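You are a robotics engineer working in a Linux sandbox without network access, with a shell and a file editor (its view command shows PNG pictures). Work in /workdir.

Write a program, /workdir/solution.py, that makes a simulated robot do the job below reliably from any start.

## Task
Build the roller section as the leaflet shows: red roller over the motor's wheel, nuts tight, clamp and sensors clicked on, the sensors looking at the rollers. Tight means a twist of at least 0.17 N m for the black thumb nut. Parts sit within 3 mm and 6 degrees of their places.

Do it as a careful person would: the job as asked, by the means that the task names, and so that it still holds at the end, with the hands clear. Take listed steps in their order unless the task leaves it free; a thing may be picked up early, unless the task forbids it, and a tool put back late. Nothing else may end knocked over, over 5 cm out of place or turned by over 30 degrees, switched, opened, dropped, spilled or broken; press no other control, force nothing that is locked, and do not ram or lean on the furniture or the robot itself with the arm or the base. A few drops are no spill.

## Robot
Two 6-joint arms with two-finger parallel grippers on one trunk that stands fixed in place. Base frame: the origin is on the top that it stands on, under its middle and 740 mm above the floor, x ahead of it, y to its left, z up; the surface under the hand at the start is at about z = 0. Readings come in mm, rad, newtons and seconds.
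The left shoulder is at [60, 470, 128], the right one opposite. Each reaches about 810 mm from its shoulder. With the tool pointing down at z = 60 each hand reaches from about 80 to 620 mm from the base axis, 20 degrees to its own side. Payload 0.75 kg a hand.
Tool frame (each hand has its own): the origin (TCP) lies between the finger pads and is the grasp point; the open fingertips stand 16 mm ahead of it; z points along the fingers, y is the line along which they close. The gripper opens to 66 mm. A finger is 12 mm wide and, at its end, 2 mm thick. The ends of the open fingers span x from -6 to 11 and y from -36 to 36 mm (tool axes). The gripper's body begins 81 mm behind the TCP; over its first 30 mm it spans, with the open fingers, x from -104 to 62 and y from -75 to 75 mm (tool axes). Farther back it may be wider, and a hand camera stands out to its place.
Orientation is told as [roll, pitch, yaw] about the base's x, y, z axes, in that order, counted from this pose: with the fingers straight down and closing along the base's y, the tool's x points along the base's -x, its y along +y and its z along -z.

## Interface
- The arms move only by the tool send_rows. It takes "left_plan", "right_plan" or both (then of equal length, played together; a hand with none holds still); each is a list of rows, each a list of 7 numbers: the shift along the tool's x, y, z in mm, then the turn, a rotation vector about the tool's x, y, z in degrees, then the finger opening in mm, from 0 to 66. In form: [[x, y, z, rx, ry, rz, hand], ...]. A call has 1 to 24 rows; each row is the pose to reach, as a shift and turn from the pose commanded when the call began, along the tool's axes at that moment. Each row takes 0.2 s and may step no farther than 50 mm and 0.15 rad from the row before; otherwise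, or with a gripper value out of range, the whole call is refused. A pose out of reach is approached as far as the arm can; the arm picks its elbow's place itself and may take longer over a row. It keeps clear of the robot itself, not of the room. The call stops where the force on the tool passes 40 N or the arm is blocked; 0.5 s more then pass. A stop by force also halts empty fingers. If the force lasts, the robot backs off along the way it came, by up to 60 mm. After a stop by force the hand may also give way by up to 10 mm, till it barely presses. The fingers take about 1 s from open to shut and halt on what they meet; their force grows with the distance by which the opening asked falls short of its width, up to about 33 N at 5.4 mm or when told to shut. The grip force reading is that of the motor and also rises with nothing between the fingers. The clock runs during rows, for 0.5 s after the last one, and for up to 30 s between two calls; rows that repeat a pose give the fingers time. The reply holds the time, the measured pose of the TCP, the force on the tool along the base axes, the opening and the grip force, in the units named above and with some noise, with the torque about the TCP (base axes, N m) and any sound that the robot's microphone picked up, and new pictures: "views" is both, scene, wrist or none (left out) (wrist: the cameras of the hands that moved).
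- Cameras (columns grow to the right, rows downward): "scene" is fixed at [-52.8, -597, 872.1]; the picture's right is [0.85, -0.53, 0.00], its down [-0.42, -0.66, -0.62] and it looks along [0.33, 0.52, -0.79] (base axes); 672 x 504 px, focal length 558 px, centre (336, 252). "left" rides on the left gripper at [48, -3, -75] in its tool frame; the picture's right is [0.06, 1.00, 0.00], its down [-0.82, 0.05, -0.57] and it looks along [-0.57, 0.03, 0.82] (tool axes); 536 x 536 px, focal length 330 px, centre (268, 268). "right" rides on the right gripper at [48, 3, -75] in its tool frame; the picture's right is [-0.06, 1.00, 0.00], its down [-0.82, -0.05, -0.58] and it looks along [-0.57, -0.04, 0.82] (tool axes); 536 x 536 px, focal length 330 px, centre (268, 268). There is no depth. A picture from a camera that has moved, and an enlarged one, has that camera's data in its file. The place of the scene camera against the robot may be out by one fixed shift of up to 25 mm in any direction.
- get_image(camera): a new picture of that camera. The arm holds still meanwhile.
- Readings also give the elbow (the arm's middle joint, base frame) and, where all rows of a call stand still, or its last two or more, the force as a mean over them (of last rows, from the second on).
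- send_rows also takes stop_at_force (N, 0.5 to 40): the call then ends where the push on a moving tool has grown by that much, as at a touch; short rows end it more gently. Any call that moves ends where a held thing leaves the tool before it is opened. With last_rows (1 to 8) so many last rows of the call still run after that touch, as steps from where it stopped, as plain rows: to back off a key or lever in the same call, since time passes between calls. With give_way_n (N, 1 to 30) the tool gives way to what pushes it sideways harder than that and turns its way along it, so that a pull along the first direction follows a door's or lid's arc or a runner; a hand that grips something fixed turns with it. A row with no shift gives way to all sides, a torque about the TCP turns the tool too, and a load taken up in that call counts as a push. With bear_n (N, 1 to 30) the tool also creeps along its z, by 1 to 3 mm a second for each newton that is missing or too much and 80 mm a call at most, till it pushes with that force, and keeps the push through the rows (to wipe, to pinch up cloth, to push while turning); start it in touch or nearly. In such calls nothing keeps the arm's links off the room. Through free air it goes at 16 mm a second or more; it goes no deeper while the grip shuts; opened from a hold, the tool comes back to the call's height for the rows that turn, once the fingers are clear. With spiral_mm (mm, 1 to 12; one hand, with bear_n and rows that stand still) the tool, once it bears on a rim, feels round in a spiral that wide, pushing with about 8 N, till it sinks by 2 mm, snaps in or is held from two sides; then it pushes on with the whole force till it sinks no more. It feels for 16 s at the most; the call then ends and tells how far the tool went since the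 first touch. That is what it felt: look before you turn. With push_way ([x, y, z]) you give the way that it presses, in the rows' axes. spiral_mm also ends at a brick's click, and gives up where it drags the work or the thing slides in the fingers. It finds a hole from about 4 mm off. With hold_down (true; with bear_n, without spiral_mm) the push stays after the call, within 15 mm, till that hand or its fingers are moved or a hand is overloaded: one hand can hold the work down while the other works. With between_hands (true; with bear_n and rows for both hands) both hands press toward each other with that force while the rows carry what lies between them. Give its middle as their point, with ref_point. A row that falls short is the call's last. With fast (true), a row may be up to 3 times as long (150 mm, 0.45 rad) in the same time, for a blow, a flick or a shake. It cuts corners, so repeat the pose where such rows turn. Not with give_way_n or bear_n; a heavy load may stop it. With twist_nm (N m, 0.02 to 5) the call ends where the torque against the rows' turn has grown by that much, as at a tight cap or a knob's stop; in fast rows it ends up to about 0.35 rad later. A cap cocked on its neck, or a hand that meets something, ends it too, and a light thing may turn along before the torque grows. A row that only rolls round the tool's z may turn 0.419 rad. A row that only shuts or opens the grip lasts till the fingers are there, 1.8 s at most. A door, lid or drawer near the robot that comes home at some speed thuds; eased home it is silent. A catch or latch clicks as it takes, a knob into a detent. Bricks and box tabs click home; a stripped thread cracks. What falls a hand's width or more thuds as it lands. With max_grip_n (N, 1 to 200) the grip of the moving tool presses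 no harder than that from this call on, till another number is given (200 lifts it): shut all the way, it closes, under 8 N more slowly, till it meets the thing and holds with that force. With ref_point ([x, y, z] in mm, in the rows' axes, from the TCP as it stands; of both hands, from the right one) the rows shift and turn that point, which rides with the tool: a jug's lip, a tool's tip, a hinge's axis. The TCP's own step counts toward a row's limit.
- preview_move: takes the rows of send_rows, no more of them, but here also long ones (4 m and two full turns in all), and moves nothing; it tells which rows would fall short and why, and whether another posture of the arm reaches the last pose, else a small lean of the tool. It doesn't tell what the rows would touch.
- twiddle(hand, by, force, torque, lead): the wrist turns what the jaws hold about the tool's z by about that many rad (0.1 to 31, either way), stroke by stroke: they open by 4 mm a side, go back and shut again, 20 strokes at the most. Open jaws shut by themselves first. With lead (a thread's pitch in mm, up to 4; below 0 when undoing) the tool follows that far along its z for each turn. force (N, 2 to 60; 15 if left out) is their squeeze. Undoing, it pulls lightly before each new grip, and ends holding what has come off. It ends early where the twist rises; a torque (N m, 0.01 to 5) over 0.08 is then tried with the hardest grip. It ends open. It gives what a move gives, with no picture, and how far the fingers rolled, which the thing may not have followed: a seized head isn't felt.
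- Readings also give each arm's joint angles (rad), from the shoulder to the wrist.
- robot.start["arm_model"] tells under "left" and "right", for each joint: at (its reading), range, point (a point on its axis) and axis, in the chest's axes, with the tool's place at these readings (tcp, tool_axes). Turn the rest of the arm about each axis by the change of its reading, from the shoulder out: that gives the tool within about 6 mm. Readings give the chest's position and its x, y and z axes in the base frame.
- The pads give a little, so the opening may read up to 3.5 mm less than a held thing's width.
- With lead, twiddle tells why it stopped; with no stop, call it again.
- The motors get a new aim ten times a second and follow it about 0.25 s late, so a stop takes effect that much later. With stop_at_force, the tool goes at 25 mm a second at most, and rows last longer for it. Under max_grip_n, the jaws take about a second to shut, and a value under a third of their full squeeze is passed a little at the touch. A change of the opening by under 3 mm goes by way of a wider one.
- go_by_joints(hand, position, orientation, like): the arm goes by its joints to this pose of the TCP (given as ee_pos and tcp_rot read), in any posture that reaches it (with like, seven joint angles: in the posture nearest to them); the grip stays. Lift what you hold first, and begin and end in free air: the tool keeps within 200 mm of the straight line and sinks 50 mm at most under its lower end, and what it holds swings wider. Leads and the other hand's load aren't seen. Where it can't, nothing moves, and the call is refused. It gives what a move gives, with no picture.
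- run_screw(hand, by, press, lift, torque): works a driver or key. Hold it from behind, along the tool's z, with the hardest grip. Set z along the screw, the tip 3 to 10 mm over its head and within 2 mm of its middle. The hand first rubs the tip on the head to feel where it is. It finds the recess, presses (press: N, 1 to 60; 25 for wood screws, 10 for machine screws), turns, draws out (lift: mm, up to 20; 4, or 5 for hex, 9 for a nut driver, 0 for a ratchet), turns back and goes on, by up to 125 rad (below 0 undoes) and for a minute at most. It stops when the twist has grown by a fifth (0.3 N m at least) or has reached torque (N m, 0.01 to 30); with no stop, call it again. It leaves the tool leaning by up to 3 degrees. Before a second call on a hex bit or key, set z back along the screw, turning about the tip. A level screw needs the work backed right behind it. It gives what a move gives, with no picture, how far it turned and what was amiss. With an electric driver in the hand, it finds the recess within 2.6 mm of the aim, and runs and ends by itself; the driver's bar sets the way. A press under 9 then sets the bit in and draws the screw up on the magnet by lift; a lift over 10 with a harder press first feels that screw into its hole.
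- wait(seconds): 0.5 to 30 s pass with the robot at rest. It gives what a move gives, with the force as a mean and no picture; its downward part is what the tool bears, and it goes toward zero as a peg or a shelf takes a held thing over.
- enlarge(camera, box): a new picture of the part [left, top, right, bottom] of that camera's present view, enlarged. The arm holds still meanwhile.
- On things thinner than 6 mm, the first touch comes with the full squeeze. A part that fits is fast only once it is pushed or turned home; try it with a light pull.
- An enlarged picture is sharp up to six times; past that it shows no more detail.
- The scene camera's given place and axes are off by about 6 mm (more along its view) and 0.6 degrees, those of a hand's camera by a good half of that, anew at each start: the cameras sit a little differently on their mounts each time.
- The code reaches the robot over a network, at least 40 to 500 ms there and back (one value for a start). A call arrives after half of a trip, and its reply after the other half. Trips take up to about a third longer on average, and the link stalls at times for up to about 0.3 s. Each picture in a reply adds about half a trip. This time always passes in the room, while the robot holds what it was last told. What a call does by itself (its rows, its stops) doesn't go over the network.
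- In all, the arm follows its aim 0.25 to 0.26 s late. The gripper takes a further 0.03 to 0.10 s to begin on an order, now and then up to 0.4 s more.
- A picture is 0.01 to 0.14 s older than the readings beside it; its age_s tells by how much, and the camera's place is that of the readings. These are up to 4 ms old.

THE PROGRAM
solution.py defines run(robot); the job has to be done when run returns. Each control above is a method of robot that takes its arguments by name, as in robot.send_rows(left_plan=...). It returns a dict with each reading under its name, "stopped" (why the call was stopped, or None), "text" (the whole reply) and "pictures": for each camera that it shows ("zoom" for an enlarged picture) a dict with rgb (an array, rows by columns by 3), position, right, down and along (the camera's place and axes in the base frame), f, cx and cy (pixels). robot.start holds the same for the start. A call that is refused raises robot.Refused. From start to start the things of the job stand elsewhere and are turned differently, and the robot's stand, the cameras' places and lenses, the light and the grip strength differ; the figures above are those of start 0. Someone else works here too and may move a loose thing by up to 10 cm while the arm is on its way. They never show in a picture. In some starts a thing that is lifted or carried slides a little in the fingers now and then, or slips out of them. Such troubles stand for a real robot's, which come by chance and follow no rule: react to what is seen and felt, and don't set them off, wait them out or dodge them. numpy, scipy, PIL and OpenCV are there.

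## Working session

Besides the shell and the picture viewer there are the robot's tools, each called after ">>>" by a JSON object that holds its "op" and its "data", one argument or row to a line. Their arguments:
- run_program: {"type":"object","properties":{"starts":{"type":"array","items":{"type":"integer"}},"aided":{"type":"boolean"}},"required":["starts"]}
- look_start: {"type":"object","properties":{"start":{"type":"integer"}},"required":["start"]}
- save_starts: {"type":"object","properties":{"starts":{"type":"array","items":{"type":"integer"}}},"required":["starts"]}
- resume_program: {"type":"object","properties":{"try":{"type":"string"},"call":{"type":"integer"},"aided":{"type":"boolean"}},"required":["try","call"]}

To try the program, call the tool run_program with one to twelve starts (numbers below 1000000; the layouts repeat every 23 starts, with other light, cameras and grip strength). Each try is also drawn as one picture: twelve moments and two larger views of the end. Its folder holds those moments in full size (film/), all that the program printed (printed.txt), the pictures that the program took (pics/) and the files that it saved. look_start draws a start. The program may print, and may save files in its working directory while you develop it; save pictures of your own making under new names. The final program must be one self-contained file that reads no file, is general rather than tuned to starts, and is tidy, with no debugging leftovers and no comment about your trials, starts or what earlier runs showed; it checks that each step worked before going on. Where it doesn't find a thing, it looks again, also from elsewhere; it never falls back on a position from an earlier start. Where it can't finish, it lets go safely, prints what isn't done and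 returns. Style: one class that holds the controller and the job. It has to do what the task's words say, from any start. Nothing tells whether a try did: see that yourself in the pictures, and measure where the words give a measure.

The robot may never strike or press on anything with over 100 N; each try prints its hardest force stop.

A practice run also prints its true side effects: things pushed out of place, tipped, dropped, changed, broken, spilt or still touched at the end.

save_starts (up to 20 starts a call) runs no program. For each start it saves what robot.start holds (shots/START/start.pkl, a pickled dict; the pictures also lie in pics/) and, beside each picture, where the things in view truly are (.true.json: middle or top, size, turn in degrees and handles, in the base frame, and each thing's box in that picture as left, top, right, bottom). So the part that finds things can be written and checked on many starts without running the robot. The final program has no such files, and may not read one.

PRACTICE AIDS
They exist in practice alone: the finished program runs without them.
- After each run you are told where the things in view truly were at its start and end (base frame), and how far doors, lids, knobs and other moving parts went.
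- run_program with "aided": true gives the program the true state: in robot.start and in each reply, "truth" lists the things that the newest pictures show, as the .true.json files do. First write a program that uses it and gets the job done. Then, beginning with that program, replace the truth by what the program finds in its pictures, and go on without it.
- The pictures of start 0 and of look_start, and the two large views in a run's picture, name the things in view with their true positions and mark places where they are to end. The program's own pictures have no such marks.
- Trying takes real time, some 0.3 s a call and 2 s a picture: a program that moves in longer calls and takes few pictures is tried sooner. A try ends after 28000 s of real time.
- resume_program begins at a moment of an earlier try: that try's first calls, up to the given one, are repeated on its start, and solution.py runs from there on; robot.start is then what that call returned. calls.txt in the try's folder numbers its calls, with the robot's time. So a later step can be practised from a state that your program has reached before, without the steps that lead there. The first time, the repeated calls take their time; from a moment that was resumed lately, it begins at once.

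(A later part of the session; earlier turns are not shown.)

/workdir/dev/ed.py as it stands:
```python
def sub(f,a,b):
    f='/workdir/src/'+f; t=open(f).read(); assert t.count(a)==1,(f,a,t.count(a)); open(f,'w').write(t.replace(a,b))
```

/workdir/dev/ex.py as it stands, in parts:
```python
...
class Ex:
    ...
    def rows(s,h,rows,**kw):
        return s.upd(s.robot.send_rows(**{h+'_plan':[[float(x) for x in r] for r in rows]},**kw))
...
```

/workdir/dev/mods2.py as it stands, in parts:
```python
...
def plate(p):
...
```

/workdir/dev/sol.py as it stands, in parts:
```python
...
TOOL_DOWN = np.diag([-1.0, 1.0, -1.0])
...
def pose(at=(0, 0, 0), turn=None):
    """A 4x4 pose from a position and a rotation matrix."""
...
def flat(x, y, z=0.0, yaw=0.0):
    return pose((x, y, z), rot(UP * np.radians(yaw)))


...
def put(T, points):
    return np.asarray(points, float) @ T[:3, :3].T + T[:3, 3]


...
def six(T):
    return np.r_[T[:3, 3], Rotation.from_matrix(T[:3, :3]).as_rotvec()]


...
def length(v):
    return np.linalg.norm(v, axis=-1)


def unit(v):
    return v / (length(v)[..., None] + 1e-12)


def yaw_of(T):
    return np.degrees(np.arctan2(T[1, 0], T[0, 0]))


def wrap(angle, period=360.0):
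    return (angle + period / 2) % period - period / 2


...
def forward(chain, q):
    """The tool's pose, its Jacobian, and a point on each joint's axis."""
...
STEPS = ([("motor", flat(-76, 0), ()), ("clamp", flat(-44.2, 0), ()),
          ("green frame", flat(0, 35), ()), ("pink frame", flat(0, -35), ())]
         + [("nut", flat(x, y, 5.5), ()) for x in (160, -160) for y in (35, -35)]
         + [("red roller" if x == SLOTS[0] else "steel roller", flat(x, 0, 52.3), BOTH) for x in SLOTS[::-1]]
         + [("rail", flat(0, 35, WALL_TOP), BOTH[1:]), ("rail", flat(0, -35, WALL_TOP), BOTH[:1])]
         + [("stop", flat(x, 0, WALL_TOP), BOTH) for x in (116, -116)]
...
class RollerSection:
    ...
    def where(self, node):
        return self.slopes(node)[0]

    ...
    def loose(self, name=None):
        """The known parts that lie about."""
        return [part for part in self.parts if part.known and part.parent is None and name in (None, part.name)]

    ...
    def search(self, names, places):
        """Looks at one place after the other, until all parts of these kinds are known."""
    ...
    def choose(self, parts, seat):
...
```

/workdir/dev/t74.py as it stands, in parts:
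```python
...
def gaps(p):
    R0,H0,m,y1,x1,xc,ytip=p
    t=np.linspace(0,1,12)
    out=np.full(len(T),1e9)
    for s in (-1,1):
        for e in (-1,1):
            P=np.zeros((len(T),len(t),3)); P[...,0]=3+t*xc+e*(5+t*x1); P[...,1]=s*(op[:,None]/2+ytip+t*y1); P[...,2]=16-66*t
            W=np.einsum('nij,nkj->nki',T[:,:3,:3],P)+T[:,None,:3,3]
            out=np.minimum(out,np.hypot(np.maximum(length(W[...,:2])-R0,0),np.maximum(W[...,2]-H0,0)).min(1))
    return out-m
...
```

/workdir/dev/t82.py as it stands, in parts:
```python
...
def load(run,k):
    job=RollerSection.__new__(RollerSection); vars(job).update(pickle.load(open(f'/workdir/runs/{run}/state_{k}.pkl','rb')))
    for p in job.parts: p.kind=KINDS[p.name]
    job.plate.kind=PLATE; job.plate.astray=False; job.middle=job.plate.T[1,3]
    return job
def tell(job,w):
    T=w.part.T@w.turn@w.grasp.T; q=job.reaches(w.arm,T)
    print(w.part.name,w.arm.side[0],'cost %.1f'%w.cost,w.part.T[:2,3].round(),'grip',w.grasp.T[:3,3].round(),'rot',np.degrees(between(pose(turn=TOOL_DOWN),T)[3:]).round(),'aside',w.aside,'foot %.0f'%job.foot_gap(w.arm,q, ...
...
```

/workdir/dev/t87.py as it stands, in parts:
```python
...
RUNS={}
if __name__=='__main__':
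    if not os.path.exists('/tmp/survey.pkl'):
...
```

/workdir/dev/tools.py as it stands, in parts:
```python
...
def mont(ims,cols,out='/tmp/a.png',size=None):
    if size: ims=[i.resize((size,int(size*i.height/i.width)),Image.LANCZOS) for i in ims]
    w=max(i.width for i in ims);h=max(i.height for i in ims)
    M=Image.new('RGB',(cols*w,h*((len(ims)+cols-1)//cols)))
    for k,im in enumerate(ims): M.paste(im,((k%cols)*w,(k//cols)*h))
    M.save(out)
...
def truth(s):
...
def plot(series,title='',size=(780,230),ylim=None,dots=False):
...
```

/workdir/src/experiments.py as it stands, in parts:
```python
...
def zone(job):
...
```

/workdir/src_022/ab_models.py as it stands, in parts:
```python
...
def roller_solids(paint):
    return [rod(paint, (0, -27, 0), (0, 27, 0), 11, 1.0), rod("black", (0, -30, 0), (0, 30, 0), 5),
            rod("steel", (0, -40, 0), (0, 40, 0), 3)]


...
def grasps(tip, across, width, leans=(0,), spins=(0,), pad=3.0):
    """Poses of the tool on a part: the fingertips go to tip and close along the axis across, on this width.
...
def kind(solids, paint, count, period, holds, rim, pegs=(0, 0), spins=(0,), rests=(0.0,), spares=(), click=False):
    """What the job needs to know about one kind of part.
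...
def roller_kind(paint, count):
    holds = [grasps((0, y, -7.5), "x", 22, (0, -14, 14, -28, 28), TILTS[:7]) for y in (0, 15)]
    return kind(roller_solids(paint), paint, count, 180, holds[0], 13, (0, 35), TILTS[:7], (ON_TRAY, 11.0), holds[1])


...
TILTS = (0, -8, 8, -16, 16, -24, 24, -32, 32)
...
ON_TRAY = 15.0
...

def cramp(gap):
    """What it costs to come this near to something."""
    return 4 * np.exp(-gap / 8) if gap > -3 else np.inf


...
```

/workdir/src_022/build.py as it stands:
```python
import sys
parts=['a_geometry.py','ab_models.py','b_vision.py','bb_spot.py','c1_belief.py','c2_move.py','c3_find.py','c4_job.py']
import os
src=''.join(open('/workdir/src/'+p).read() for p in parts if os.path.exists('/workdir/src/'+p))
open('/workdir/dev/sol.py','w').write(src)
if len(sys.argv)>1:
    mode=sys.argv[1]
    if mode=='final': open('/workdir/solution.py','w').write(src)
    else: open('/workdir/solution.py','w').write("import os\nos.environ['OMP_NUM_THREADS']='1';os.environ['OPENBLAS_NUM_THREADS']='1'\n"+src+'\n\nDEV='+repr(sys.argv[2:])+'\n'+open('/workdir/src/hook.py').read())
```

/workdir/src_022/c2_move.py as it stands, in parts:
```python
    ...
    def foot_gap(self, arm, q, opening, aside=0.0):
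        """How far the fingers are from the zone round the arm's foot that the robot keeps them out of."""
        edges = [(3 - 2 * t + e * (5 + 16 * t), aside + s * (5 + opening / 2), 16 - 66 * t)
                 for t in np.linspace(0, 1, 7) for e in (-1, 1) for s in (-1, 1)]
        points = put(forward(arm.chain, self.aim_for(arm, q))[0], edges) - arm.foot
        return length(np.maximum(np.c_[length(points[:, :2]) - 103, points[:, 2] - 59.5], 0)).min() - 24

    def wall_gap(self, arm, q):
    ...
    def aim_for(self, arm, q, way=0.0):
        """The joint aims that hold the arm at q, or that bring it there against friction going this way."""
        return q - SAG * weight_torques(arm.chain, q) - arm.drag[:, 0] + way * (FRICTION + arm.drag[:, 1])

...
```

>>> {"op": "run_program", "data": {
  "starts": [0]
}}

```text
start 0: the program ran to its end; ended at 128 s after 666 calls; force stops 0; side effects: none; picture: runs/023_start0/film.png
truly, at the start (base frame, mm): gear motor middle [176.0, -264.0, 20.0], turned -73.0 degrees; pink side frame middle [488.0, 209.0, 35.0], turned -88.0 degrees; green side frame middle [471.0, -161.0, 35.0], turned -92.0 degrees; red drive roller middle [329.0, 386.0, 15.0], turned -105.0 degrees; steel roller middle [246.0, 461.0, 15.0], turned -105.0 degrees; steel roller middle [233.0, 413.0, 15.0], turned -105.0 degrees; steel roller middle [219.0, 365.0, 15.0], turned -105.0 degrees; steel roller middle [342.0, 434.0, 15.0], turned -105.0 degrees; steel roller middle [316.0, 338.0, 15.0], turned -105.0 degrees; guide rail middle [276.0, 269.0, 6.0], turned -8.0 degrees; end stop middle [497.0, 509.0, 9.0], turned -93.0 degrees; guide rail middle [320.0, -181.0, 6.0], turned -7.0 degrees; end stop middle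 [503.0, -376.0, 9.0], turned -95.0 degrees; motor clamp middle [208.0, -378.0, 18.0], turned -110.0 degrees; black thumb nut middle [417.0, -237.0, 8.0], turned 81.0 degrees; black thumb nut middle [401.0, -285.0, 8.0], turned 60.0 degrees
truly, at the end (base frame, mm): gear motor middle [176.0, -264.0, 20.0], turned -73.0 degrees; pink side frame middle [488.0, 209.0, 35.0], turned -88.0 degrees; green side frame middle [471.0, -161.0, 35.0], turned -92.0 degrees; red drive roller middle [329.0, 386.0, 15.0], turned -105.0 degrees; steel roller middle [246.0, 461.0, 15.0], turned -105.0 degrees; steel roller middle [233.0, 413.0, 15.0], turned -105.0 degrees; steel roller middle [219.0, 365.0, 15.0], turned -105.0 degrees; steel roller middle [342.0, 434.0, 15.0], turned -105.0 degrees; steel roller middle [316.0, 338.0, 15.0], turned -105.0 degrees; guide rail middle [276.0, 269.0, 6.0], turned -8.0 degrees; end stop middle [497.0, 509.0, 9.0], turned -93.0 degrees; guide rail middle [320.0, -181.0, 6.0], turned -7.0 degrees; end stop middle [503.0, -376.0, 9.0], turned -95.0 degrees; motor clamp middle [208.0, -378.0, 18.0], turned -110.0 degrees; black thumb nut middle [417.0, -237.0, 8.0], turned 81.0 degrees; black thumb nut middle [401.0, -285.0, 8.0], turned 60.0 degrees
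left hand would fall short: row 10, 11, 12, 13, 14, 15, 16, 17, 18, 19, 20, 21, 22, 23, 24 (row 10: the arm would meet the robot's body; short by 7.0 mm and 0.0 rad; no clear posture reaches the last pose from here)
left hand would fall short: row 12, 13, 14, 15, 16, 17, 18, 19, 20, 21, 22, 23, 24 (row 12: the arm would meet the robot's body; short by 4.0 mm and 0.0 rad; no clear posture reaches the last pose from here)
left hand would fall short: row 20, 21, 22, 23, 24 (row 20: the arm would meet the robot's body; short by 6.0 mm and 0.0 rad; no clear posture reaches the last pose from here)
right hand would fall short: row 11, 12, 13, 14, 15, 16, 17, 18, 19, 20, 21, 22, 23, 24 (row 11: the arm would meet the robot's body; short by 3.0 mm and 0.0 rad; no clear posture reaches the last pose from here)
right hand would fall short: row 21, 22, 23, 24 (row 21: the arm would meet the robot's body; short by 6.0 mm and 0.0 rad; no clear posture reaches the last pose from here; it does with the tool turned by [-0.436, -0.297, 0.0] rad about the base axes)
right hand would fall short: row 10, 11, 12, 13, 14, 15, 16, 17, 18, 19, 20, 21, 22, 23, 24 (row 10: the arm would meet the robot's body; short by 4.0 mm and 0.0 rad; no clear posture reaches the last pose from here)
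```

```bash
cd /workdir/dev; cat > t90.py <<'E'
from tools import *
import re
from collections import Counter
from scipy.optimize import least_squares
Z=pickle.load(open('/workdir/runs/023_start0/zone.pkl','rb'))
D=[]
print(Counter(re.sub(r'[\d.]+','',re.search(r'\(row \d+: ([^;]*)',z['text'])[1]) if 'short' in z['text'] else z['text'][:40] for z in Z))
for z in Z:
    m=re.search(r"\(row (\d+): the arm would meet the robot's body; short by ([\d.]+) mm",z['text'])
    if m and int(m[1])>3:
        k=int(m[1])-1; A,B=z['poses'][k-1],z['poses'][k]
        T=pose(-z['foot'])@pose((A[:3,3]+B[:3,3])/2,A[:3,:3]); D.append((T,z['op'],z['side'],float(m[2])))
T=np.array([d[0] for d in D]); op=np.array([d[1] for d in D]); side=np.array([d[2]=='left' for d in D])
print(len(D),Counter(d[3] for d in D))
def cur(T,op):
    out=[]
    for P,o in zip(T,op):
        e=[(3-2*t+e*(5+16*t),s*(5+o/2),16-66*t) for t in np.linspace(0,1,7) for e in (-1,1) for s in (-1,1)]
        p=put(P,e); out.append(length(np.maximum(np.c_[length(p[:,:2])-103,p[:,2]-59.5],0)).min()-24)
    return np.array(out)
g=cur(T,op); print('current',np.percentile(g,[0,5,25,50,75,95,100]))
def gaps(p):
    R0,H0,m,y0,y1,xa0,xa1,xb0,xb1,cx,cy,L=p
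    t=np.linspace(0,1,23); out=np.full(len(T),1e9)
    for s in (-1,1):
        for x0,x1 in ((xa0,xa1),(xb0,xb1),((xa0+xb0)/2,(xa1+xb1)/2)):
            P=np.zeros((len(T),len(t),3)); P[...,0]=x0+t*(x1-x0); P[...,1]=s*(op[:,None]/2+y0+t*(y1-y0)); P[...,2]=16-L*t
            W=np.einsum('nij,nkj->nki',T[:,:3,:3],P)+T[:,None,:3,3]
            W[...,0]-=cx; W[...,1]-=cy*np.where(side,1,-1)[:,None]
            out=np.minimum(out,np.hypot(np.maximum(length(W[...,:2])-R0,0),np.maximum(W[...,2]-H0,0)).min(1))
    return out-m
if __name__=='__main__':
  p0=np.array([103,59,24,2,25,-2,-24,8,23,0,0,66.])
  res=least_squares(lambda p:np.r_[gaps(p),0.02*(p-p0)],p0,loss='soft_l1'); print(res.x); g=gaps(res.x); print(np.percentile(g,[0,5,25,50,75,95,100]))
  th=np.degrees(np.arctan2(T[:,1,3],T[:,0,3])); rel=np.array([wrap(yaw_of(P@pose(turn=TOOL_DOWN))-a) for P,a in zip(T,th)])
  up=T[:,2,2]<-0.9999; lo=up&(op==34)
  mont([plot([(th[side],g[side]),(th[~side],g[~side])],'res vs dir',dots=True),plot([(rel[side],g[side]),(rel[~side],g[~side])],'res vs rel yaw',dots=True),
      plot([(T[:,2,3],g)],'res vs z',dots=True),plot([(op,g)],'res vs op',dots=True),plot([(rel[lo&side],length(T[lo&side,:2,3])),(rel[lo&~side],length(T[lo&~side,:2,3]))],'r vs rel yaw (z25, op34)',dots=True),plot([(T[up,2,3],length(T[up,:2,3]))],'r vs z',dots=True)],2)
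E
python t90.py
```

```text
Still running in the background as job /tmp/bash_jobs.1000/9bf8bf1c8322 (pid 8664).
```

View /tmp/a.png

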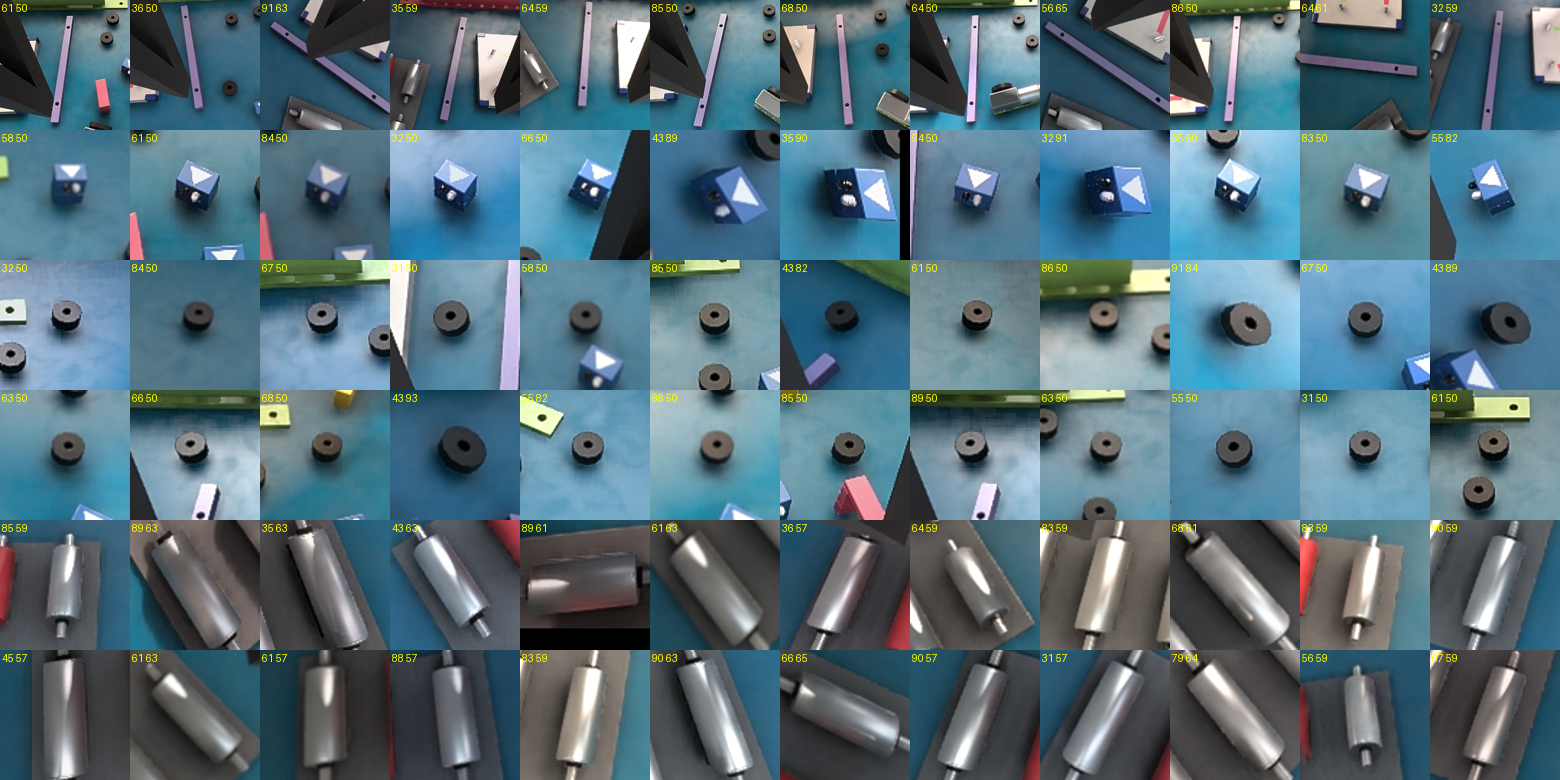

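```bash
kill -- -$(cat /tmp/bash_jobs.1000/9bf8bf1c8322/pid); cat /tmp/bash_jobs.1000/9bf8bf1c8322/stdout; cd /workdir/dev; sed -i "s/loss='soft_l1')/loss='soft_l1',max_nfev=40)/; s/W=np.einsum('nij,nkj->nki',T\[:,:3,:3\],P)/W=P@T[:,:3,:3].transpose(0,2,1)/" t90.py; time timeout 300 python t90.py
```

```text
Counter({"the arm would meet the robot's body": 650, 'every row is in reach': 9, 'joint  at its end ( is at the shoulder)': 1})
643 Counter({6.0: 176, 5.0: 169, 4.0: 147, 7.0: 80, 3.0: 68, 8.0: 3})
current [-24.   -15.06  -5.75   2.94  11.84  23.72  38.2 ]
[122.29  94.05   0.    20.64  34.81   5.26 -24.48  15.92  35.17   2.03 -10.65  84.91]
[-0.   -0.   -0.   -0.   -0.   -0.    0.03]
real	0m7.728s
user	0m6.739s
sys	0m0.260s
```

```bash
cd /workdir/dev; cat > t91.py <<'E'
from t90 import *
th=np.degrees(np.arctan2(T[:,1,3],T[:,0,3])); rel=np.array([wrap(yaw_of(P@pose(turn=TOOL_DOWN))-a) for P,a in zip(T,th)])
up=T[:,2,2]<-0.9999; lo=up&(op==34); g66=cur(T,op*0+66)
print('g66',np.percentile(g66,[0,5,25,50,75,95,100]))
r=length(T[:,:2,3])
mont([plot([(op,g),(op,g66)],'res vs op',dots=True),plot([(T[:,2,3],g),(T[:,2,3],g66)],'res vs z',dots=True),
plot([(rel[lo&side],r[lo&side]),(rel[lo&~side],r[lo&~side])],'r vs rel yaw (z25, op34)',dots=True),plot([(th[lo&side],r[lo&side]),(th[lo&~side],r[lo&~side])],'r vs dir (z25, op34)',dots=True),
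plot([(th[side],g[side]),(th[~side],g[~side])],'res vs dir',dots=True),plot([(th[side],g66[side]),(th[~side],g66[~side])],'res66 vs dir',dots=True)],2)
E
python t91.py
```

```text
Counter({"the arm would meet the robot's body": 650, 'every row is in reach': 9, 'joint  at its end ( is at the shoulder)': 1})
643 Counter({6.0: 176, 5.0: 169, 4.0: 147, 7.0: 80, 3.0: 68, 8.0: 3})
current [-24.   -15.06  -5.75   2.94  11.84  23.72  38.2 ]
g66 [-24.   -17.    -8.72  -3.25   1.93   9.57  26.94]
```

View /tmp/a.png

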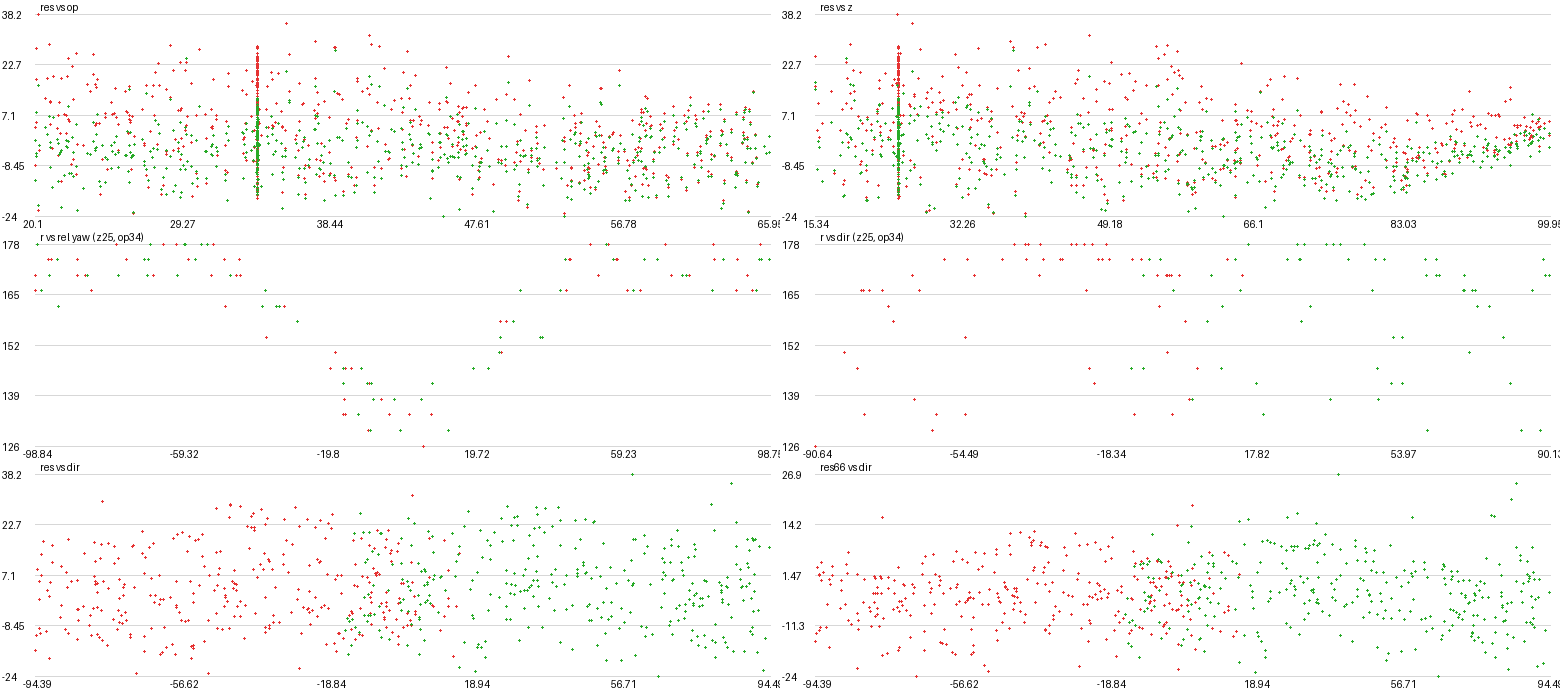

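```bash
cd /workdir/dev; cat > t92.py <<'E'
from t90 import *
op=op*0+66
th=np.degrees(np.arctan2(T[:,1,3],T[:,0,3])); rel=np.array([wrap(yaw_of(P@pose(turn=TOOL_DOWN))-a) for P,a in zip(T,th)])
K=np.arange(-120,46,15.)
def gaps(p,full=False):
    H0,m,y0,y1,xa0,xa1,xb0,xb1,L=p[:9]; Rk=p[9:]
    t=np.linspace(0,1,15); P=np.array([(x0+u*(x1-x0),s*(33+y0+u*(y1-y0)),16-L*u) for s in (-1,1) for x0,x1 in ((xa0,xa1),(xb0,xb1),((xa0+xb0)/2,(xa1+xb1)/2)) for u in t])
    W=P@T[:,:3,:3].transpose(0,2,1)+T[:,None,:3,3]
    a=np.degrees(np.arctan2(W[...,1],W[...,0]))*np.where(side,1,-1)[:,None]
    dr=length(W[...,:2])-np.interp(a,K,Rk); dz=W[...,2]-H0
    d=np.hypot(np.maximum(dr,0),np.maximum(dz,0))+np.minimum(np.maximum(dr,dz),0)-m
    k=d.argmin(1)
    if full: i=np.arange(len(T)); return d.min(1),a[i,k],P[k],W[i,k]
    return d.min(1)
p0=np.r_[59,24,2,25,-2,-24,8,23,66.,K*0+103]
res=least_squares(lambda p:np.r_[gaps(p),0.05*(p-p0)],p0,loss='soft_l1',max_nfev=60); print(res.x); g,a,P,W=gaps(res.x,True); print(np.percentile(g,[0,5,25,50,75,95,100]))
mont([plot([(a[side],g[side]),(a[~side],g[~side])],'res vs dir',dots=True),plot([(rel[side],g[side]),(rel[~side],g[~side])],'res vs rel yaw',dots=True),
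      plot([(T[:,2,3],g)],'res vs z',dots=True),plot([(P[:,2],g)],'res vs finger z',dots=True),plot([(length(W[:,:2]),W[:,2])],'contact z vs r',dots=True),plot([(K,res.x[9:])],'R')],2)
E
time timeout 400 python t92.py
```

```text
Counter({"the arm would meet the robot's body": 650, 'every row is in reach': 9, 'joint  at its end ( is at the shoulder)': 1})
643 Counter({6.0: 176, 5.0: 169, 4.0: 147, 7.0: 80, 3.0: 68, 8.0: 3})
current [-24.   -15.06  -5.75   2.94  11.84  23.72  38.2 ]
[ 92.31  -3.38  -1.11  23.9    3.91 -26.67   1.45  25.2   79.54 124.06 120.34 116.53 107.56 116.48 122.32 124.17 119.06 111.9  122.06 124.29 130.05]
[-6.36 -2.78 -1.02 -0.06  1.18  3.42 28.75]
real	0m14.128s
user	0m10.639s
sys	0m3.420s
```

View /tmp/a.png

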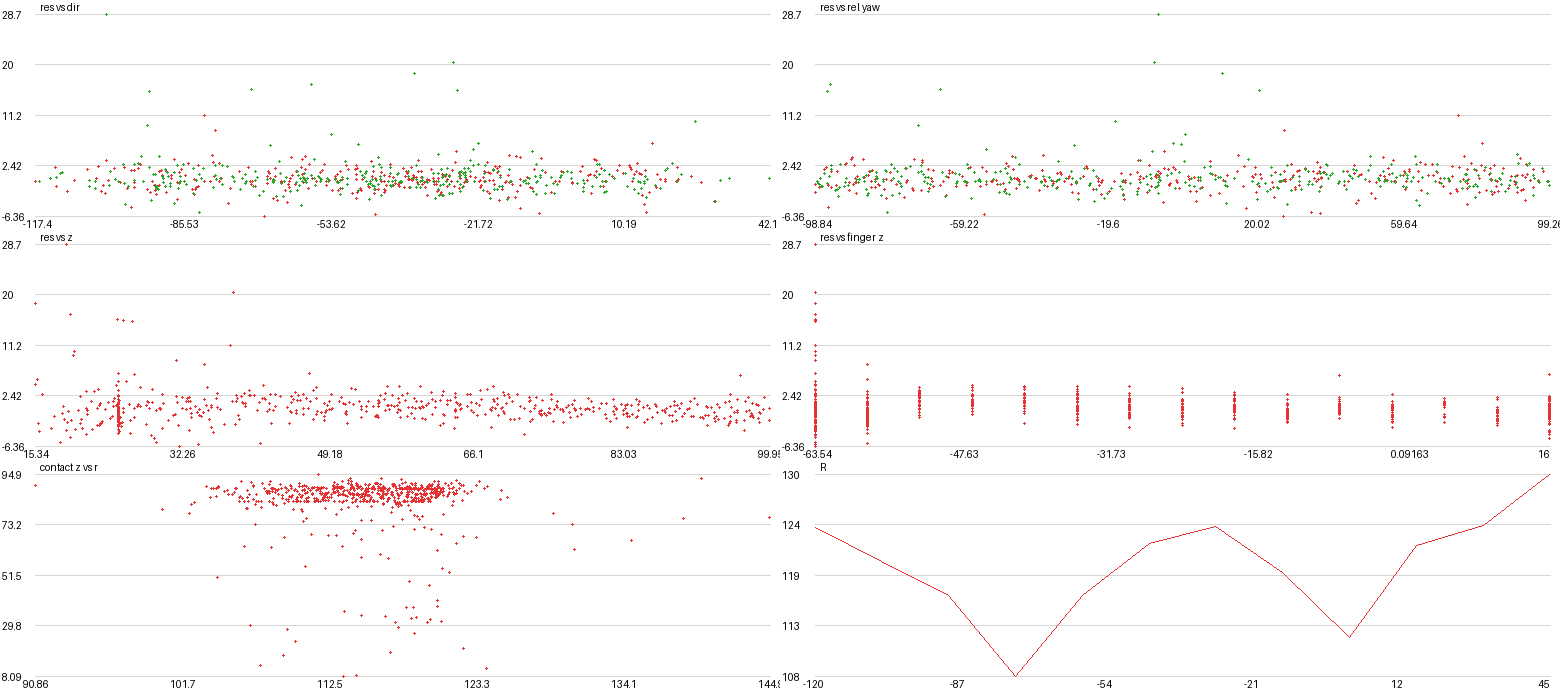

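```bash
cd /workdir/dev; cat > t93.py <<'E'
from t90 import *
op=op*0+66
R=pickle.load(open('/tmp/rows.pkl','rb'))
R=[r for r in R if length((r['T'][:3,3]-r['foot'])[:2])<190 and r['T'][2,3]<130 and (not r['bad'] or 'body' in r['bad'][0])]
T2=np.array([r['T'] for r in R]); T2[:,:3,3]-=np.array([r['foot'] for r in R]); op2=np.array([r['width'] for r in R]); bad=np.array([bool(r['bad']) for r in R]); side2=np.array([r['side']=='left' for r in R])
def gaps(p,T=T,op=op,side=side,full=False):
    y0,y1,xa0,xa1,xb0,xb1,z0,z1,rho,h,r,a0,da,hl=p
    t=np.linspace(0,1,9); P=np.array([(x0+u*(x1-x0),s*(y0+u*(y1-y0)),z0+(z1-z0)*u,s) for s in (-1,1) for x0,x1 in ((xa0,xa1),(xb0,xb1)) for u in t])
    Q=P[None,:,:3]+op[:,None,None]/2*P[None,:,3:]*(0,1,0)
    W=Q@T[:,:3,:3].transpose(0,2,1)+T[:,None,:3,3]; W[...,1]*=np.where(side,1,-1)[:,None]
    A=np.radians(a0+da*np.array([-1,0,1])); C=np.c_[rho*np.cos(A),rho*np.sin(A)]
    d=np.hypot(length(W[:,:,None,:2]-C).min(2),np.maximum(W[...,2]-h,0))-r
    k=d.argmin(1)
    if full: i=np.arange(len(T)); return d.min(1),P[k],W[i,k]
    return d.min(1)
if __name__=='__main__':
  p0=np.r_[2,25,-2,-24,8,23,16,-60,55,40,65,-36,72,0.]
  res=least_squares(lambda p:np.r_[gaps(p),0.05*(p-p0)],p0,loss='soft_l1',max_nfev=60); print(res.x); g,P,W=gaps(res.x,full=True); print(np.percentile(g,[0,5,25,50,75,95,100]))
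  a=np.degrees(np.arctan2(W[:,1],W[:,0]))
  mont([plot([(a[side],g[side]),(a[~side],g[~side])],'res vs dir',dots=True),plot([(T[:,2,3],g)],'res vs z',dots=True),plot([(P[:,2],g)],'res vs finger z',dots=True),plot([(length(W[:,:2]),W[:,2])],'contact z vs r',dots=True)],2)
  g2=gaps(res.x,T2,op2,side2); print(g2[bad].round(1)); i=np.argsort(g2+1e3*bad)[:25]; print([(round(float(g2[k]),1),R[k]['run'][-2:],R[k]['n']) for k in i])
E
time timeout 400 python t93.py
```

```text
Counter({"the arm would meet the robot's body": 650, 'every row is in reach': 9, 'joint  at its end ( is at the shoulder)': 1})
643 Counter({6.0: 176, 5.0: 169, 4.0: 147, 7.0: 80, 3.0: 68, 8.0: 3})
current [-24.   -15.06  -5.75   2.94  11.84  23.72  38.2 ]
[  2.22  21.83   4.98 -23.67   2.17  22.26   5.69 -52.92  48.28  58.06  76.32 -37.82  72.66   0.  ]
[-10.16  -4.43  -1.97   0.04   1.78   4.54  29.29]
[ 1.9 -6.2 -6.2  3.1  2.5  2.7  2.8  2.7  1.9  3.   1.7  9.8  1.8  1.5  0.5 -1.1  0.1  2.8  3.3  2.1  0.5  1.9  3.4  5.8  2.8  4.   3.8  4.3  3.2  2.4 -1.2  4.2  4. ]
[(-3.5, 't8', 180), (-3.4, 't8', 179), (-1.1, '65', 97), (-1.1, '65', 97), (-1.1, '65', 97), (-0.5, 't8', 180), (0.2, '13', 275), (0.2, '13', 275), (0.2, '13', 275), (0.4, '65', 97), (0.6, '65', 83), (1.2, '13', 275), (1.2, '65', 99), (1.2, '65', 99), (1.2, '65', 99), (1.3, '65', 97), (1.3, '65', 98), (1.3, '65', 99), (1.9, '55', 159), (1.9, '55', 159), (2.3, '55', 158), (2.3, '55', 158), (2.3, '55', 158), (2.6, '55', 155), (2.6, '55', 155)]
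real	0m4.915s
user	0m4.536s
sys	0m0.245s
```

View /tmp/a.png

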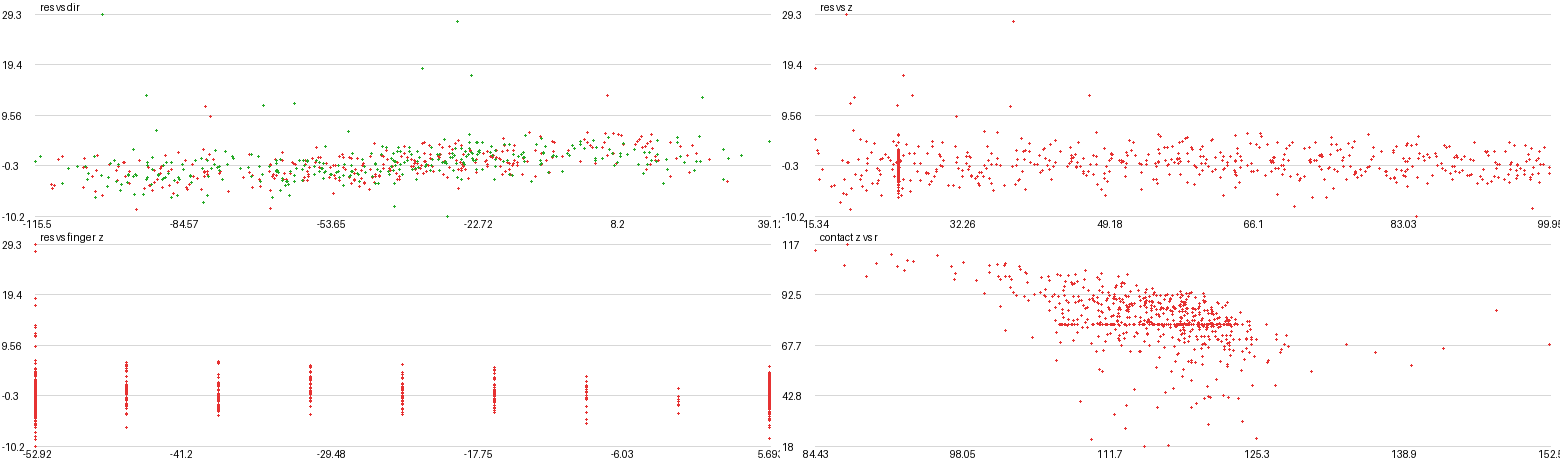

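```bash
cd /workdir/dev; cat > t94.py <<'E'
from t93 import *
K=np.array([-110,-90,-75,-55,-35,-15,0,15,45.])
def gaps(p,T=T,op=op,side=side):
    H0,y0,y1,xa1,xb1,L,bev=p[:7]; Rk=p[7:]
    t=np.linspace(0,1,13); P=np.array([(2.5+u*(x1-2.5),s*(y0+u*(y1-y0)),16-L*u,s) for s in (-1,1) for x1 in (xa1,xb1) for u in t])
    Q=P[None,:,:3]+op[:,None,None]/2*P[None,:,3:]*(0,1,0)
    W=Q@T[:,:3,:3].transpose(0,2,1)+T[:,None,:3,3]; W[...,1]*=np.where(side,1,-1)[:,None]
    a=np.degrees(np.arctan2(W[...,1],W[...,0]))
    dr=length(W[...,:2])-np.interp(a,K,Rk); dz=W[...,2]-H0
    return np.maximum(dr,dz).min(1)
p0=np.r_[89,0,24,-26,25,79,0,121,113,104,116,121,116,108,119,126]
g2=gaps(p0,T2,op2,side2); keep=(g2<12)|bad; T2,op2,side2,bad=T2[keep],op2[keep],side2[keep],bad[keep]; R=[r for r,k in zip(R,keep) if k]
def res(p):
    g2=gaps(p,T2,op2,side2)
    return np.r_[gaps(p),2*np.maximum(g2[bad]+0.5,0),np.minimum(g2[~bad],0),0.05*(p-p0)]
r=least_squares(res,p0,loss='soft_l1',max_nfev=60,diff_step=1e-2); print(r.x); g=gaps(r.x); print(np.percentile(g,[0,5,25,50,75,95,100]))
g2=gaps(r.x,T2,op2,side2); print(g2[bad].round(1)); i=np.argsort(g2+1e3*bad)[:25]; print([(round(float(g2[k]),1),R[k]['run'][-2:],R[k]['n']) for k in i])
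i=np.argsort(-g)[:14]
for k in i: print(g[k].round(1),T[k,:3,3],np.degrees(six(flat(0,0,0,-np.degrees(np.arctan2(T[k,1,3],T[k,0,3])))@T[k]@pose(turn=TOOL_DOWN))[3:]).round())
E
time timeout 400 python t94.py
```

```text
Counter({"the arm would meet the robot's body": 650, 'every row is in reach': 9, 'joint  at its end ( is at the shoulder)': 1})
643 Counter({6.0: 176, 5.0: 169, 4.0: 147, 7.0: 80, 3.0: 68, 8.0: 3})
current [-24.   -15.06  -5.75   2.94  11.84  23.72  38.2 ]
[ 87.92  -1.89  24.39 -33.85  23.98  78.46  -0.   119.69 113.52 105.35 116.22 122.34 116.8  109.46 119.2  126.63]
[-6.65 -2.86 -1.08 -0.26  1.03  3.24 29.39]
[-0.4 -6.9 -7.   1.8  1.4  1.5  1.7  1.6  1.2  2.1  0.5 12.  -1.   0.6 -1.1 -0.5  1.2  1.7 -0.5  1.9 -0.6 -2.8 -0.7  3.   1.5 -0.1  2.4 -0.   2.4 -1.6 -2.1  0.6  3.6]
[(-5.0, 't8', 179), (-4.9, 't8', 180), (-2.6, 't8', 180), (-1.2, '68', 1243), (-0.9, '13', 275), (-0.9, '13', 275), (-0.9, '13', 275), (-0.9, '13', 275), (-0.8, '65', 97), (-0.8, '65', 97), (-0.8, '65', 97), (-0.7, '63', 114), (-0.0, '68', 1232), (0.3, 't8', 179), (0.5, '63', 104), (0.9, '68', 1246), (0.9, '86', 1450), (0.9, '86', 1450), (0.9, '86', 1450), (1.0, 't8', 180), (1.1, '65', 97), (1.1, '65', 98), (1.2, '68', 1246), (1.2, '55', 159), (1.2, '55', 159)]
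29.4 [ 14.24 193.48  18.92] [ 16. -29.  -2.]
21.6 [151.43 127.57  38.22] [-15. -27. -10.]
17.7 [168.31  44.13  15.34] [ 2. -8. 11.]
16.4 [181.84   7.55  25.57] [-11. -15.  19.]
15.7 [ 33.32 178.92  19.4 ] [ 23.  22. -92.]
14.4 [ 18.71 197.11  26.61] [ 25.  -0. -96.]
14.1 [ 99.4  166.6   24.88] [-17. -26. -64.]
10.8 [  44.27 -192.99   37.84] [-14. -16.  73.]
9.9 [180.41 -24.    19.84] [ -3. -17. -18.]
9.1 [ -11.51 -173.62   31.58] [  4. -16.  28.]
8.8 [ 32.58 187.18  19.75] [-15. -21. -70.]
8.6 [189.79   8.97  46.99] [-30.   9.  83.]
8.0 [123.22  62.13  34.86] [ 0. -3.  1.]
6.7 [ 92.37 102.52  25.  ] [ 0.  0. -2.]
real	0m3.614s
user	0m3.423s
sys	0m0.184s
```

```bash
cd /workdir/dev; cat > /tmp/e3.py <<'E'
from ed import sub
sub('c2_move.py','''        edges = [(3 - 2 * t + e * (5 + 16 * t), aside + s * (5 + opening / 2), 16 - 66 * t)
                 for t in np.linspace(0, 1, 7) for e in (-1, 1) for s in (-1, 1)]
        points = put(forward(arm.chain, self.aim_for(arm, q))[0], edges) - arm.foot
        return length(np.maximum(np.c_[length(points[:, :2]) - 103, points[:, 2] - 59.5], 0)).min() - 24
''','''        edges = [(2.5 + e * t, aside + s * (opening / 2 - 2 + 26 * t), 16 - 78 * t)
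                 for t in np.linspace(0, 1, 13) for e in (-36, 22) for s in (-1, 1)]
        x, y, z = (put(forward(arm.chain, self.aim_for(arm, q))[0], edges) - arm.foot).T
        radius = np.interp(np.degrees(np.arctan2(arm.sign * y, x)), list(FOOT), list(FOOT.values()))
        return np.maximum(np.hypot(x, y) - radius, z - FOOT_TOP).min()
''')
sub('ab_models.py','''

def cramp(gap):''','''# The left foot's zone: its radius at each bearing, and its height.
FOOT, FOOT_TOP = {-110: 124, -90: 118, -75: 109, -55: 120, -35: 126, -15: 121, 0: 113, 15: 123, 45: 130}, 91


def cramp(gap):''')
sub('ab_models.py','''    holds = [grasps((0, y, -7.5), "x", 22, (0, -14, 14, -28, 28), TILTS[:7]) for y in (0, 15)]
    return kind(roller_solids(paint), paint, count, 180, holds[0], 13, (0, 35), TILTS[:7], (ON_TRAY, 11.0), holds[1])
''','''    usual, off_centre, at_end = (grasps((0, y, -6), "x", 22, (0, -14, 14, -28, 28), TILTS[:7]) for y in (0, 12, 22))
    return kind(roller_solids(paint), paint, count, 180, usual, 13, (0, 35), TILTS[:7], (ON_TRAY, 11.0),
                off_centre + at_end)
''')
E
PYTHONPATH=/workdir/dev python /tmp/e3.py; cd ../src; python build.py; cd ../dev; cat t82.py; grep -h "pick .* roller" ../runs/022*/dev.txt | awk '{for(i=1;i<=NF;i++) if($i=="cost" && $(i+1)>3.5) print}' | cut -c1-170
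```

```text
from tools import *
def load(run,k):
    job=RollerSection.__new__(RollerSection); vars(job).update(pickle.load(open(f'/workdir/runs/{run}/state_{k}.pkl','rb')))
    for p in job.parts: p.kind=KINDS[p.name]
    job.plate.kind=PLATE; job.plate.astray=False; job.middle=job.plate.T[1,3]
    return job
def tell(job,w):
    T=w.part.T@w.turn@w.grasp.T; q=job.reaches(w.arm,T)
    print(w.part.name,w.arm.side[0],'cost %.1f'%w.cost,w.part.T[:2,3].round(),'grip',w.grasp.T[:3,3].round(),'rot',np.degrees(between(pose(turn=TOOL_DOWN),T)[3:]).round(),'aside',w.aside,'foot %.0f'%job.foot_gap(w.arm,q,w.grasp.width+PLAY,w.aside),'wall %.0f'%job.wall_gap(w.arm,q),'RELAY'*(w.spot is not None))
if __name__=='__main__':
  for run in ('021_start63','021_start68'):
    job=load(run,12); name,seat,car=STEPS[12]; p=job.loose(name)[0]; T0=p.T
    for d in (0,5,10,15,20):
        p.T=pose(unit((job.arms[0].foot-T0[:3,3])*(1,1,0))*d)@T0; t=time.time()
        try: tell(job,job.choose([p],job.plate.T@seat))
        except RuntimeError as e: print(d,e)
#1061 t=1812 cpu=122 pick left steel roller cost 3.57 [211.83 432.97 23.50 | 0.00 0.00 -22.62] w 22 at [209.06 434.13  15.  ] aside 0 
#1089 t=1868 cpu=128 pick left steel roller cost 3.58 [176.76 338.99 23.51 | 2.74 13.82 -22.33] w 22 at [170.5  341.58  15.  ] aside 0 
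#1268 t=2386 cpu=255 pick left steel roller cost 5.02 [206.46 388.83 24.96 | 21.46 -0.75 174.74] w 22 at [205.51 388.9   15.  ] aside 0 
#1062 t=1661 cpu=114 pick left steel roller cost 3.66 [204.56 419.82 24.26 | -0.47 13.89 3.83] w 22 at [197.81 419.37  15.74] aside 0 
#1093 t=1719 cpu=122 pick left steel roller cost 3.79 [201.28 469.83 23.77 | -0.49 14.00 3.96] w 22 at [194.52 469.36  15.26] aside 0 
#1395 t=2346 cpu=168 pick left steel roller cost 3.52 [202.08 342.08 23.76 | -3.05 13.71 25.00] w 22 at [195.95 339.21  15.24] aside 0 
#1425 t=2403 cpu=178 pick left steel roller cost 7.18 [194.45 393.43 24.07 | -3.07 13.76 25.02] w 22 at [174.74 384.17  15.56] aside 0 
#1433 t=2422 cpu=192 pick left steel roller cost 11.01 [188.54 392.01 25.23 | -16.34 -14.96 -154.52] w 22 at [174.7  383.99  15.33] aside 4.5 
#1440 t=2452 cpu=212 pick left steel roller cost 11.75 [183.14 388.94 23.16 | -13.86 25.64 22.85] w 22 at [174.42 383.65  15.65] aside -4.5 
#1446 t=2487 cpu=227 pick left steel roller cost 11.61 [188.87 390.84 25.67 | -18.71 -4.18 -153.80] w 22 at [174.45 384.05  15.68] aside 0 
#1454 t=2519 cpu=239 pick left steel roller cost 12.56 [190.79 391.51 23.13 | -0.12 0.52 25.29] w 22 at [174.45 383.78  14.8 ] aside -4.5 
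#1463 t=2550 cpu=257 pick left steel roller cost 14.66 [179.09 386.35 25.38 | -38.10 -8.53 -150.58] w 22 at [174.62 384.24  15.03] aside 4.5 
#1472 t=2587 cpu=272 pick left steel roller cost 15.93 [183.14 389.04 22.03 | -14.07 26.48 22.88] w 22 at [174.32 383.7   14.68] aside -4.5 
```

```bash
cd /workdir/dev; cat > t95.py <<'E'
from t82 import *
for run in ('022_start86','021_start63','021_start68'):
    job=load(run,12); name,seat,car=STEPS[12]; p=job.loose(name)[0]; T0=p.T
    print(run,T0[:2,3]-job.arms[0].foot[:2],yaw_of(T0))
    for d in (0,5,10,15):
        p.T=pose(unit((job.arms[0].foot-T0[:3,3])*(1,1,0))*d)@T0; t=time.time()
        try: tell(job,job.choose([p],job.plate.T@seat))
        except RuntimeError as e: print(d,e)
job=load('022_start83',1); tell(job,job.choose(job.loose('clamp'),job.plate.T@STEPS[1][1]))
E
time python t95.py; python - <<'E'
from tools import *
# how far do the layouts' rollers lie from the foot, per run
for d in sorted(glob.glob('/workdir/runs/02[0-2]_*')):
    st=pickle.load(open(d+'/state_0.pkl','rb')); s=int(d.split('start')[1])
    r=[(length(p.T[:2,3]-a.foot[:2]),p.name) for p in st['parts'] if p.known for a in st['arms']]
    m=min(r); t=min(length(T[:2,3]-(60,470*np.sign(T[1,3]))) for n,T in truth(s))
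    if m[0]<165: print(s,s%23,m[1],round(m[0]),round(t))
E
```

```text
022_start86 [114.64 -85.83] 115.14775025441718
steel roller l cost 8.5 [175. 384.] grip [-2. 32.  9.] rot [-6. 28. 25.] aside 0 foot 20 wall 74 
steel roller l cost 8.7 [171. 387.] grip [-2. 32.  9.] rot [-6. 28. 25.] aside 0 foot 16 wall 73 
steel roller l cost 9.2 [167. 390.] grip [-2. 32.  9.] rot [-6. 28. 25.] aside 0 foot 12 wall 73 
steel roller l cost 10.0 [163. 393.] grip [-2. 32.  9.] rot [-6. 28. 25.] aside 0 foot 7 wall 73 
021_start63 [115.73 -86.92] 114.87707807413408
steel roller l cost 7.8 [176. 383.] grip [-1. 10.  9.] rot [-6. 28. 24.] aside 0 foot 4 wall 70 
steel roller l cost 9.2 [172. 386.] grip [-4. 32.  8.] rot [-6. 28. 24.] aside 0 foot 18 wall 74 
steel roller l cost 9.5 [168. 389.] grip [-4. 32.  8.] rot [-6. 28. 24.] aside 0 foot 14 wall 74 
steel roller l cost 10.1 [164. 392.] grip [-4. 32.  8.] rot [-6. 28. 24.] aside 0 foot 10 wall 73 
021_start68 [117.47 -79.25] 101.49366847330822
steel roller l cost 6.7 [177. 391.] grip [-1. 10.  9.] rot [-3. 28. 11.] aside 0 foot 8 wall 71 
steel roller l cost 8.0 [173. 393.] grip [-1. 10.  9.] rot [-3. 28. 11.] aside 0 foot 3 wall 70 
steel roller l cost 9.4 [169. 396.] grip [-2. 32.  9.] rot [-3. 28. 11.] aside 0 foot 18 wall 74 
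steel roller l cost 9.7 [165. 399.] grip [-2. 32.  9.] rot [-3. 28. 11.] aside 0 foot 13 wall 73 
clamp r cost 5.7 [ 200. -413.] grip [11.  0. 33.] rot [-21.  27.  74.] aside 0 foot 13 wall 1073 
31 8 clamp 144 139
32 9 clamp 158 151
33 10 clamp 130 133
34 11 steel roller 145 156
35 12 steel roller 149 139
36 13 clamp 154 151
37 14 clamp 151 156
39 16 steel roller 135 137
40 17 steel roller 145 141
45 22 steel roller 142 142
54 8 clamp 144 139
55 9 clamp 157 151
56 10 clamp 129 133
58 12 steel roller 152 139
59 13 clamp 154 151
63 17 clamp 145 141
64 18 sensor 152 157
65 19 steel roller 158 153
66 20 steel roller 163 159
67 21 steel roller 164 160
68 22 steel roller 142 142
70 1 steel roller 159 156
77 8 clamp 144 139
79 10 clamp 129 133
83 14 clamp 151 156
85 16 steel roller 136 137
86 17 clamp 145 141
87 18 sensor 152 157
88 19 steel roller 158 153
89 20 steel roller 162 159
91 22 steel roller 143 142
real	2m21.440s
user	2m16.638s
sys	0m0.135s
```

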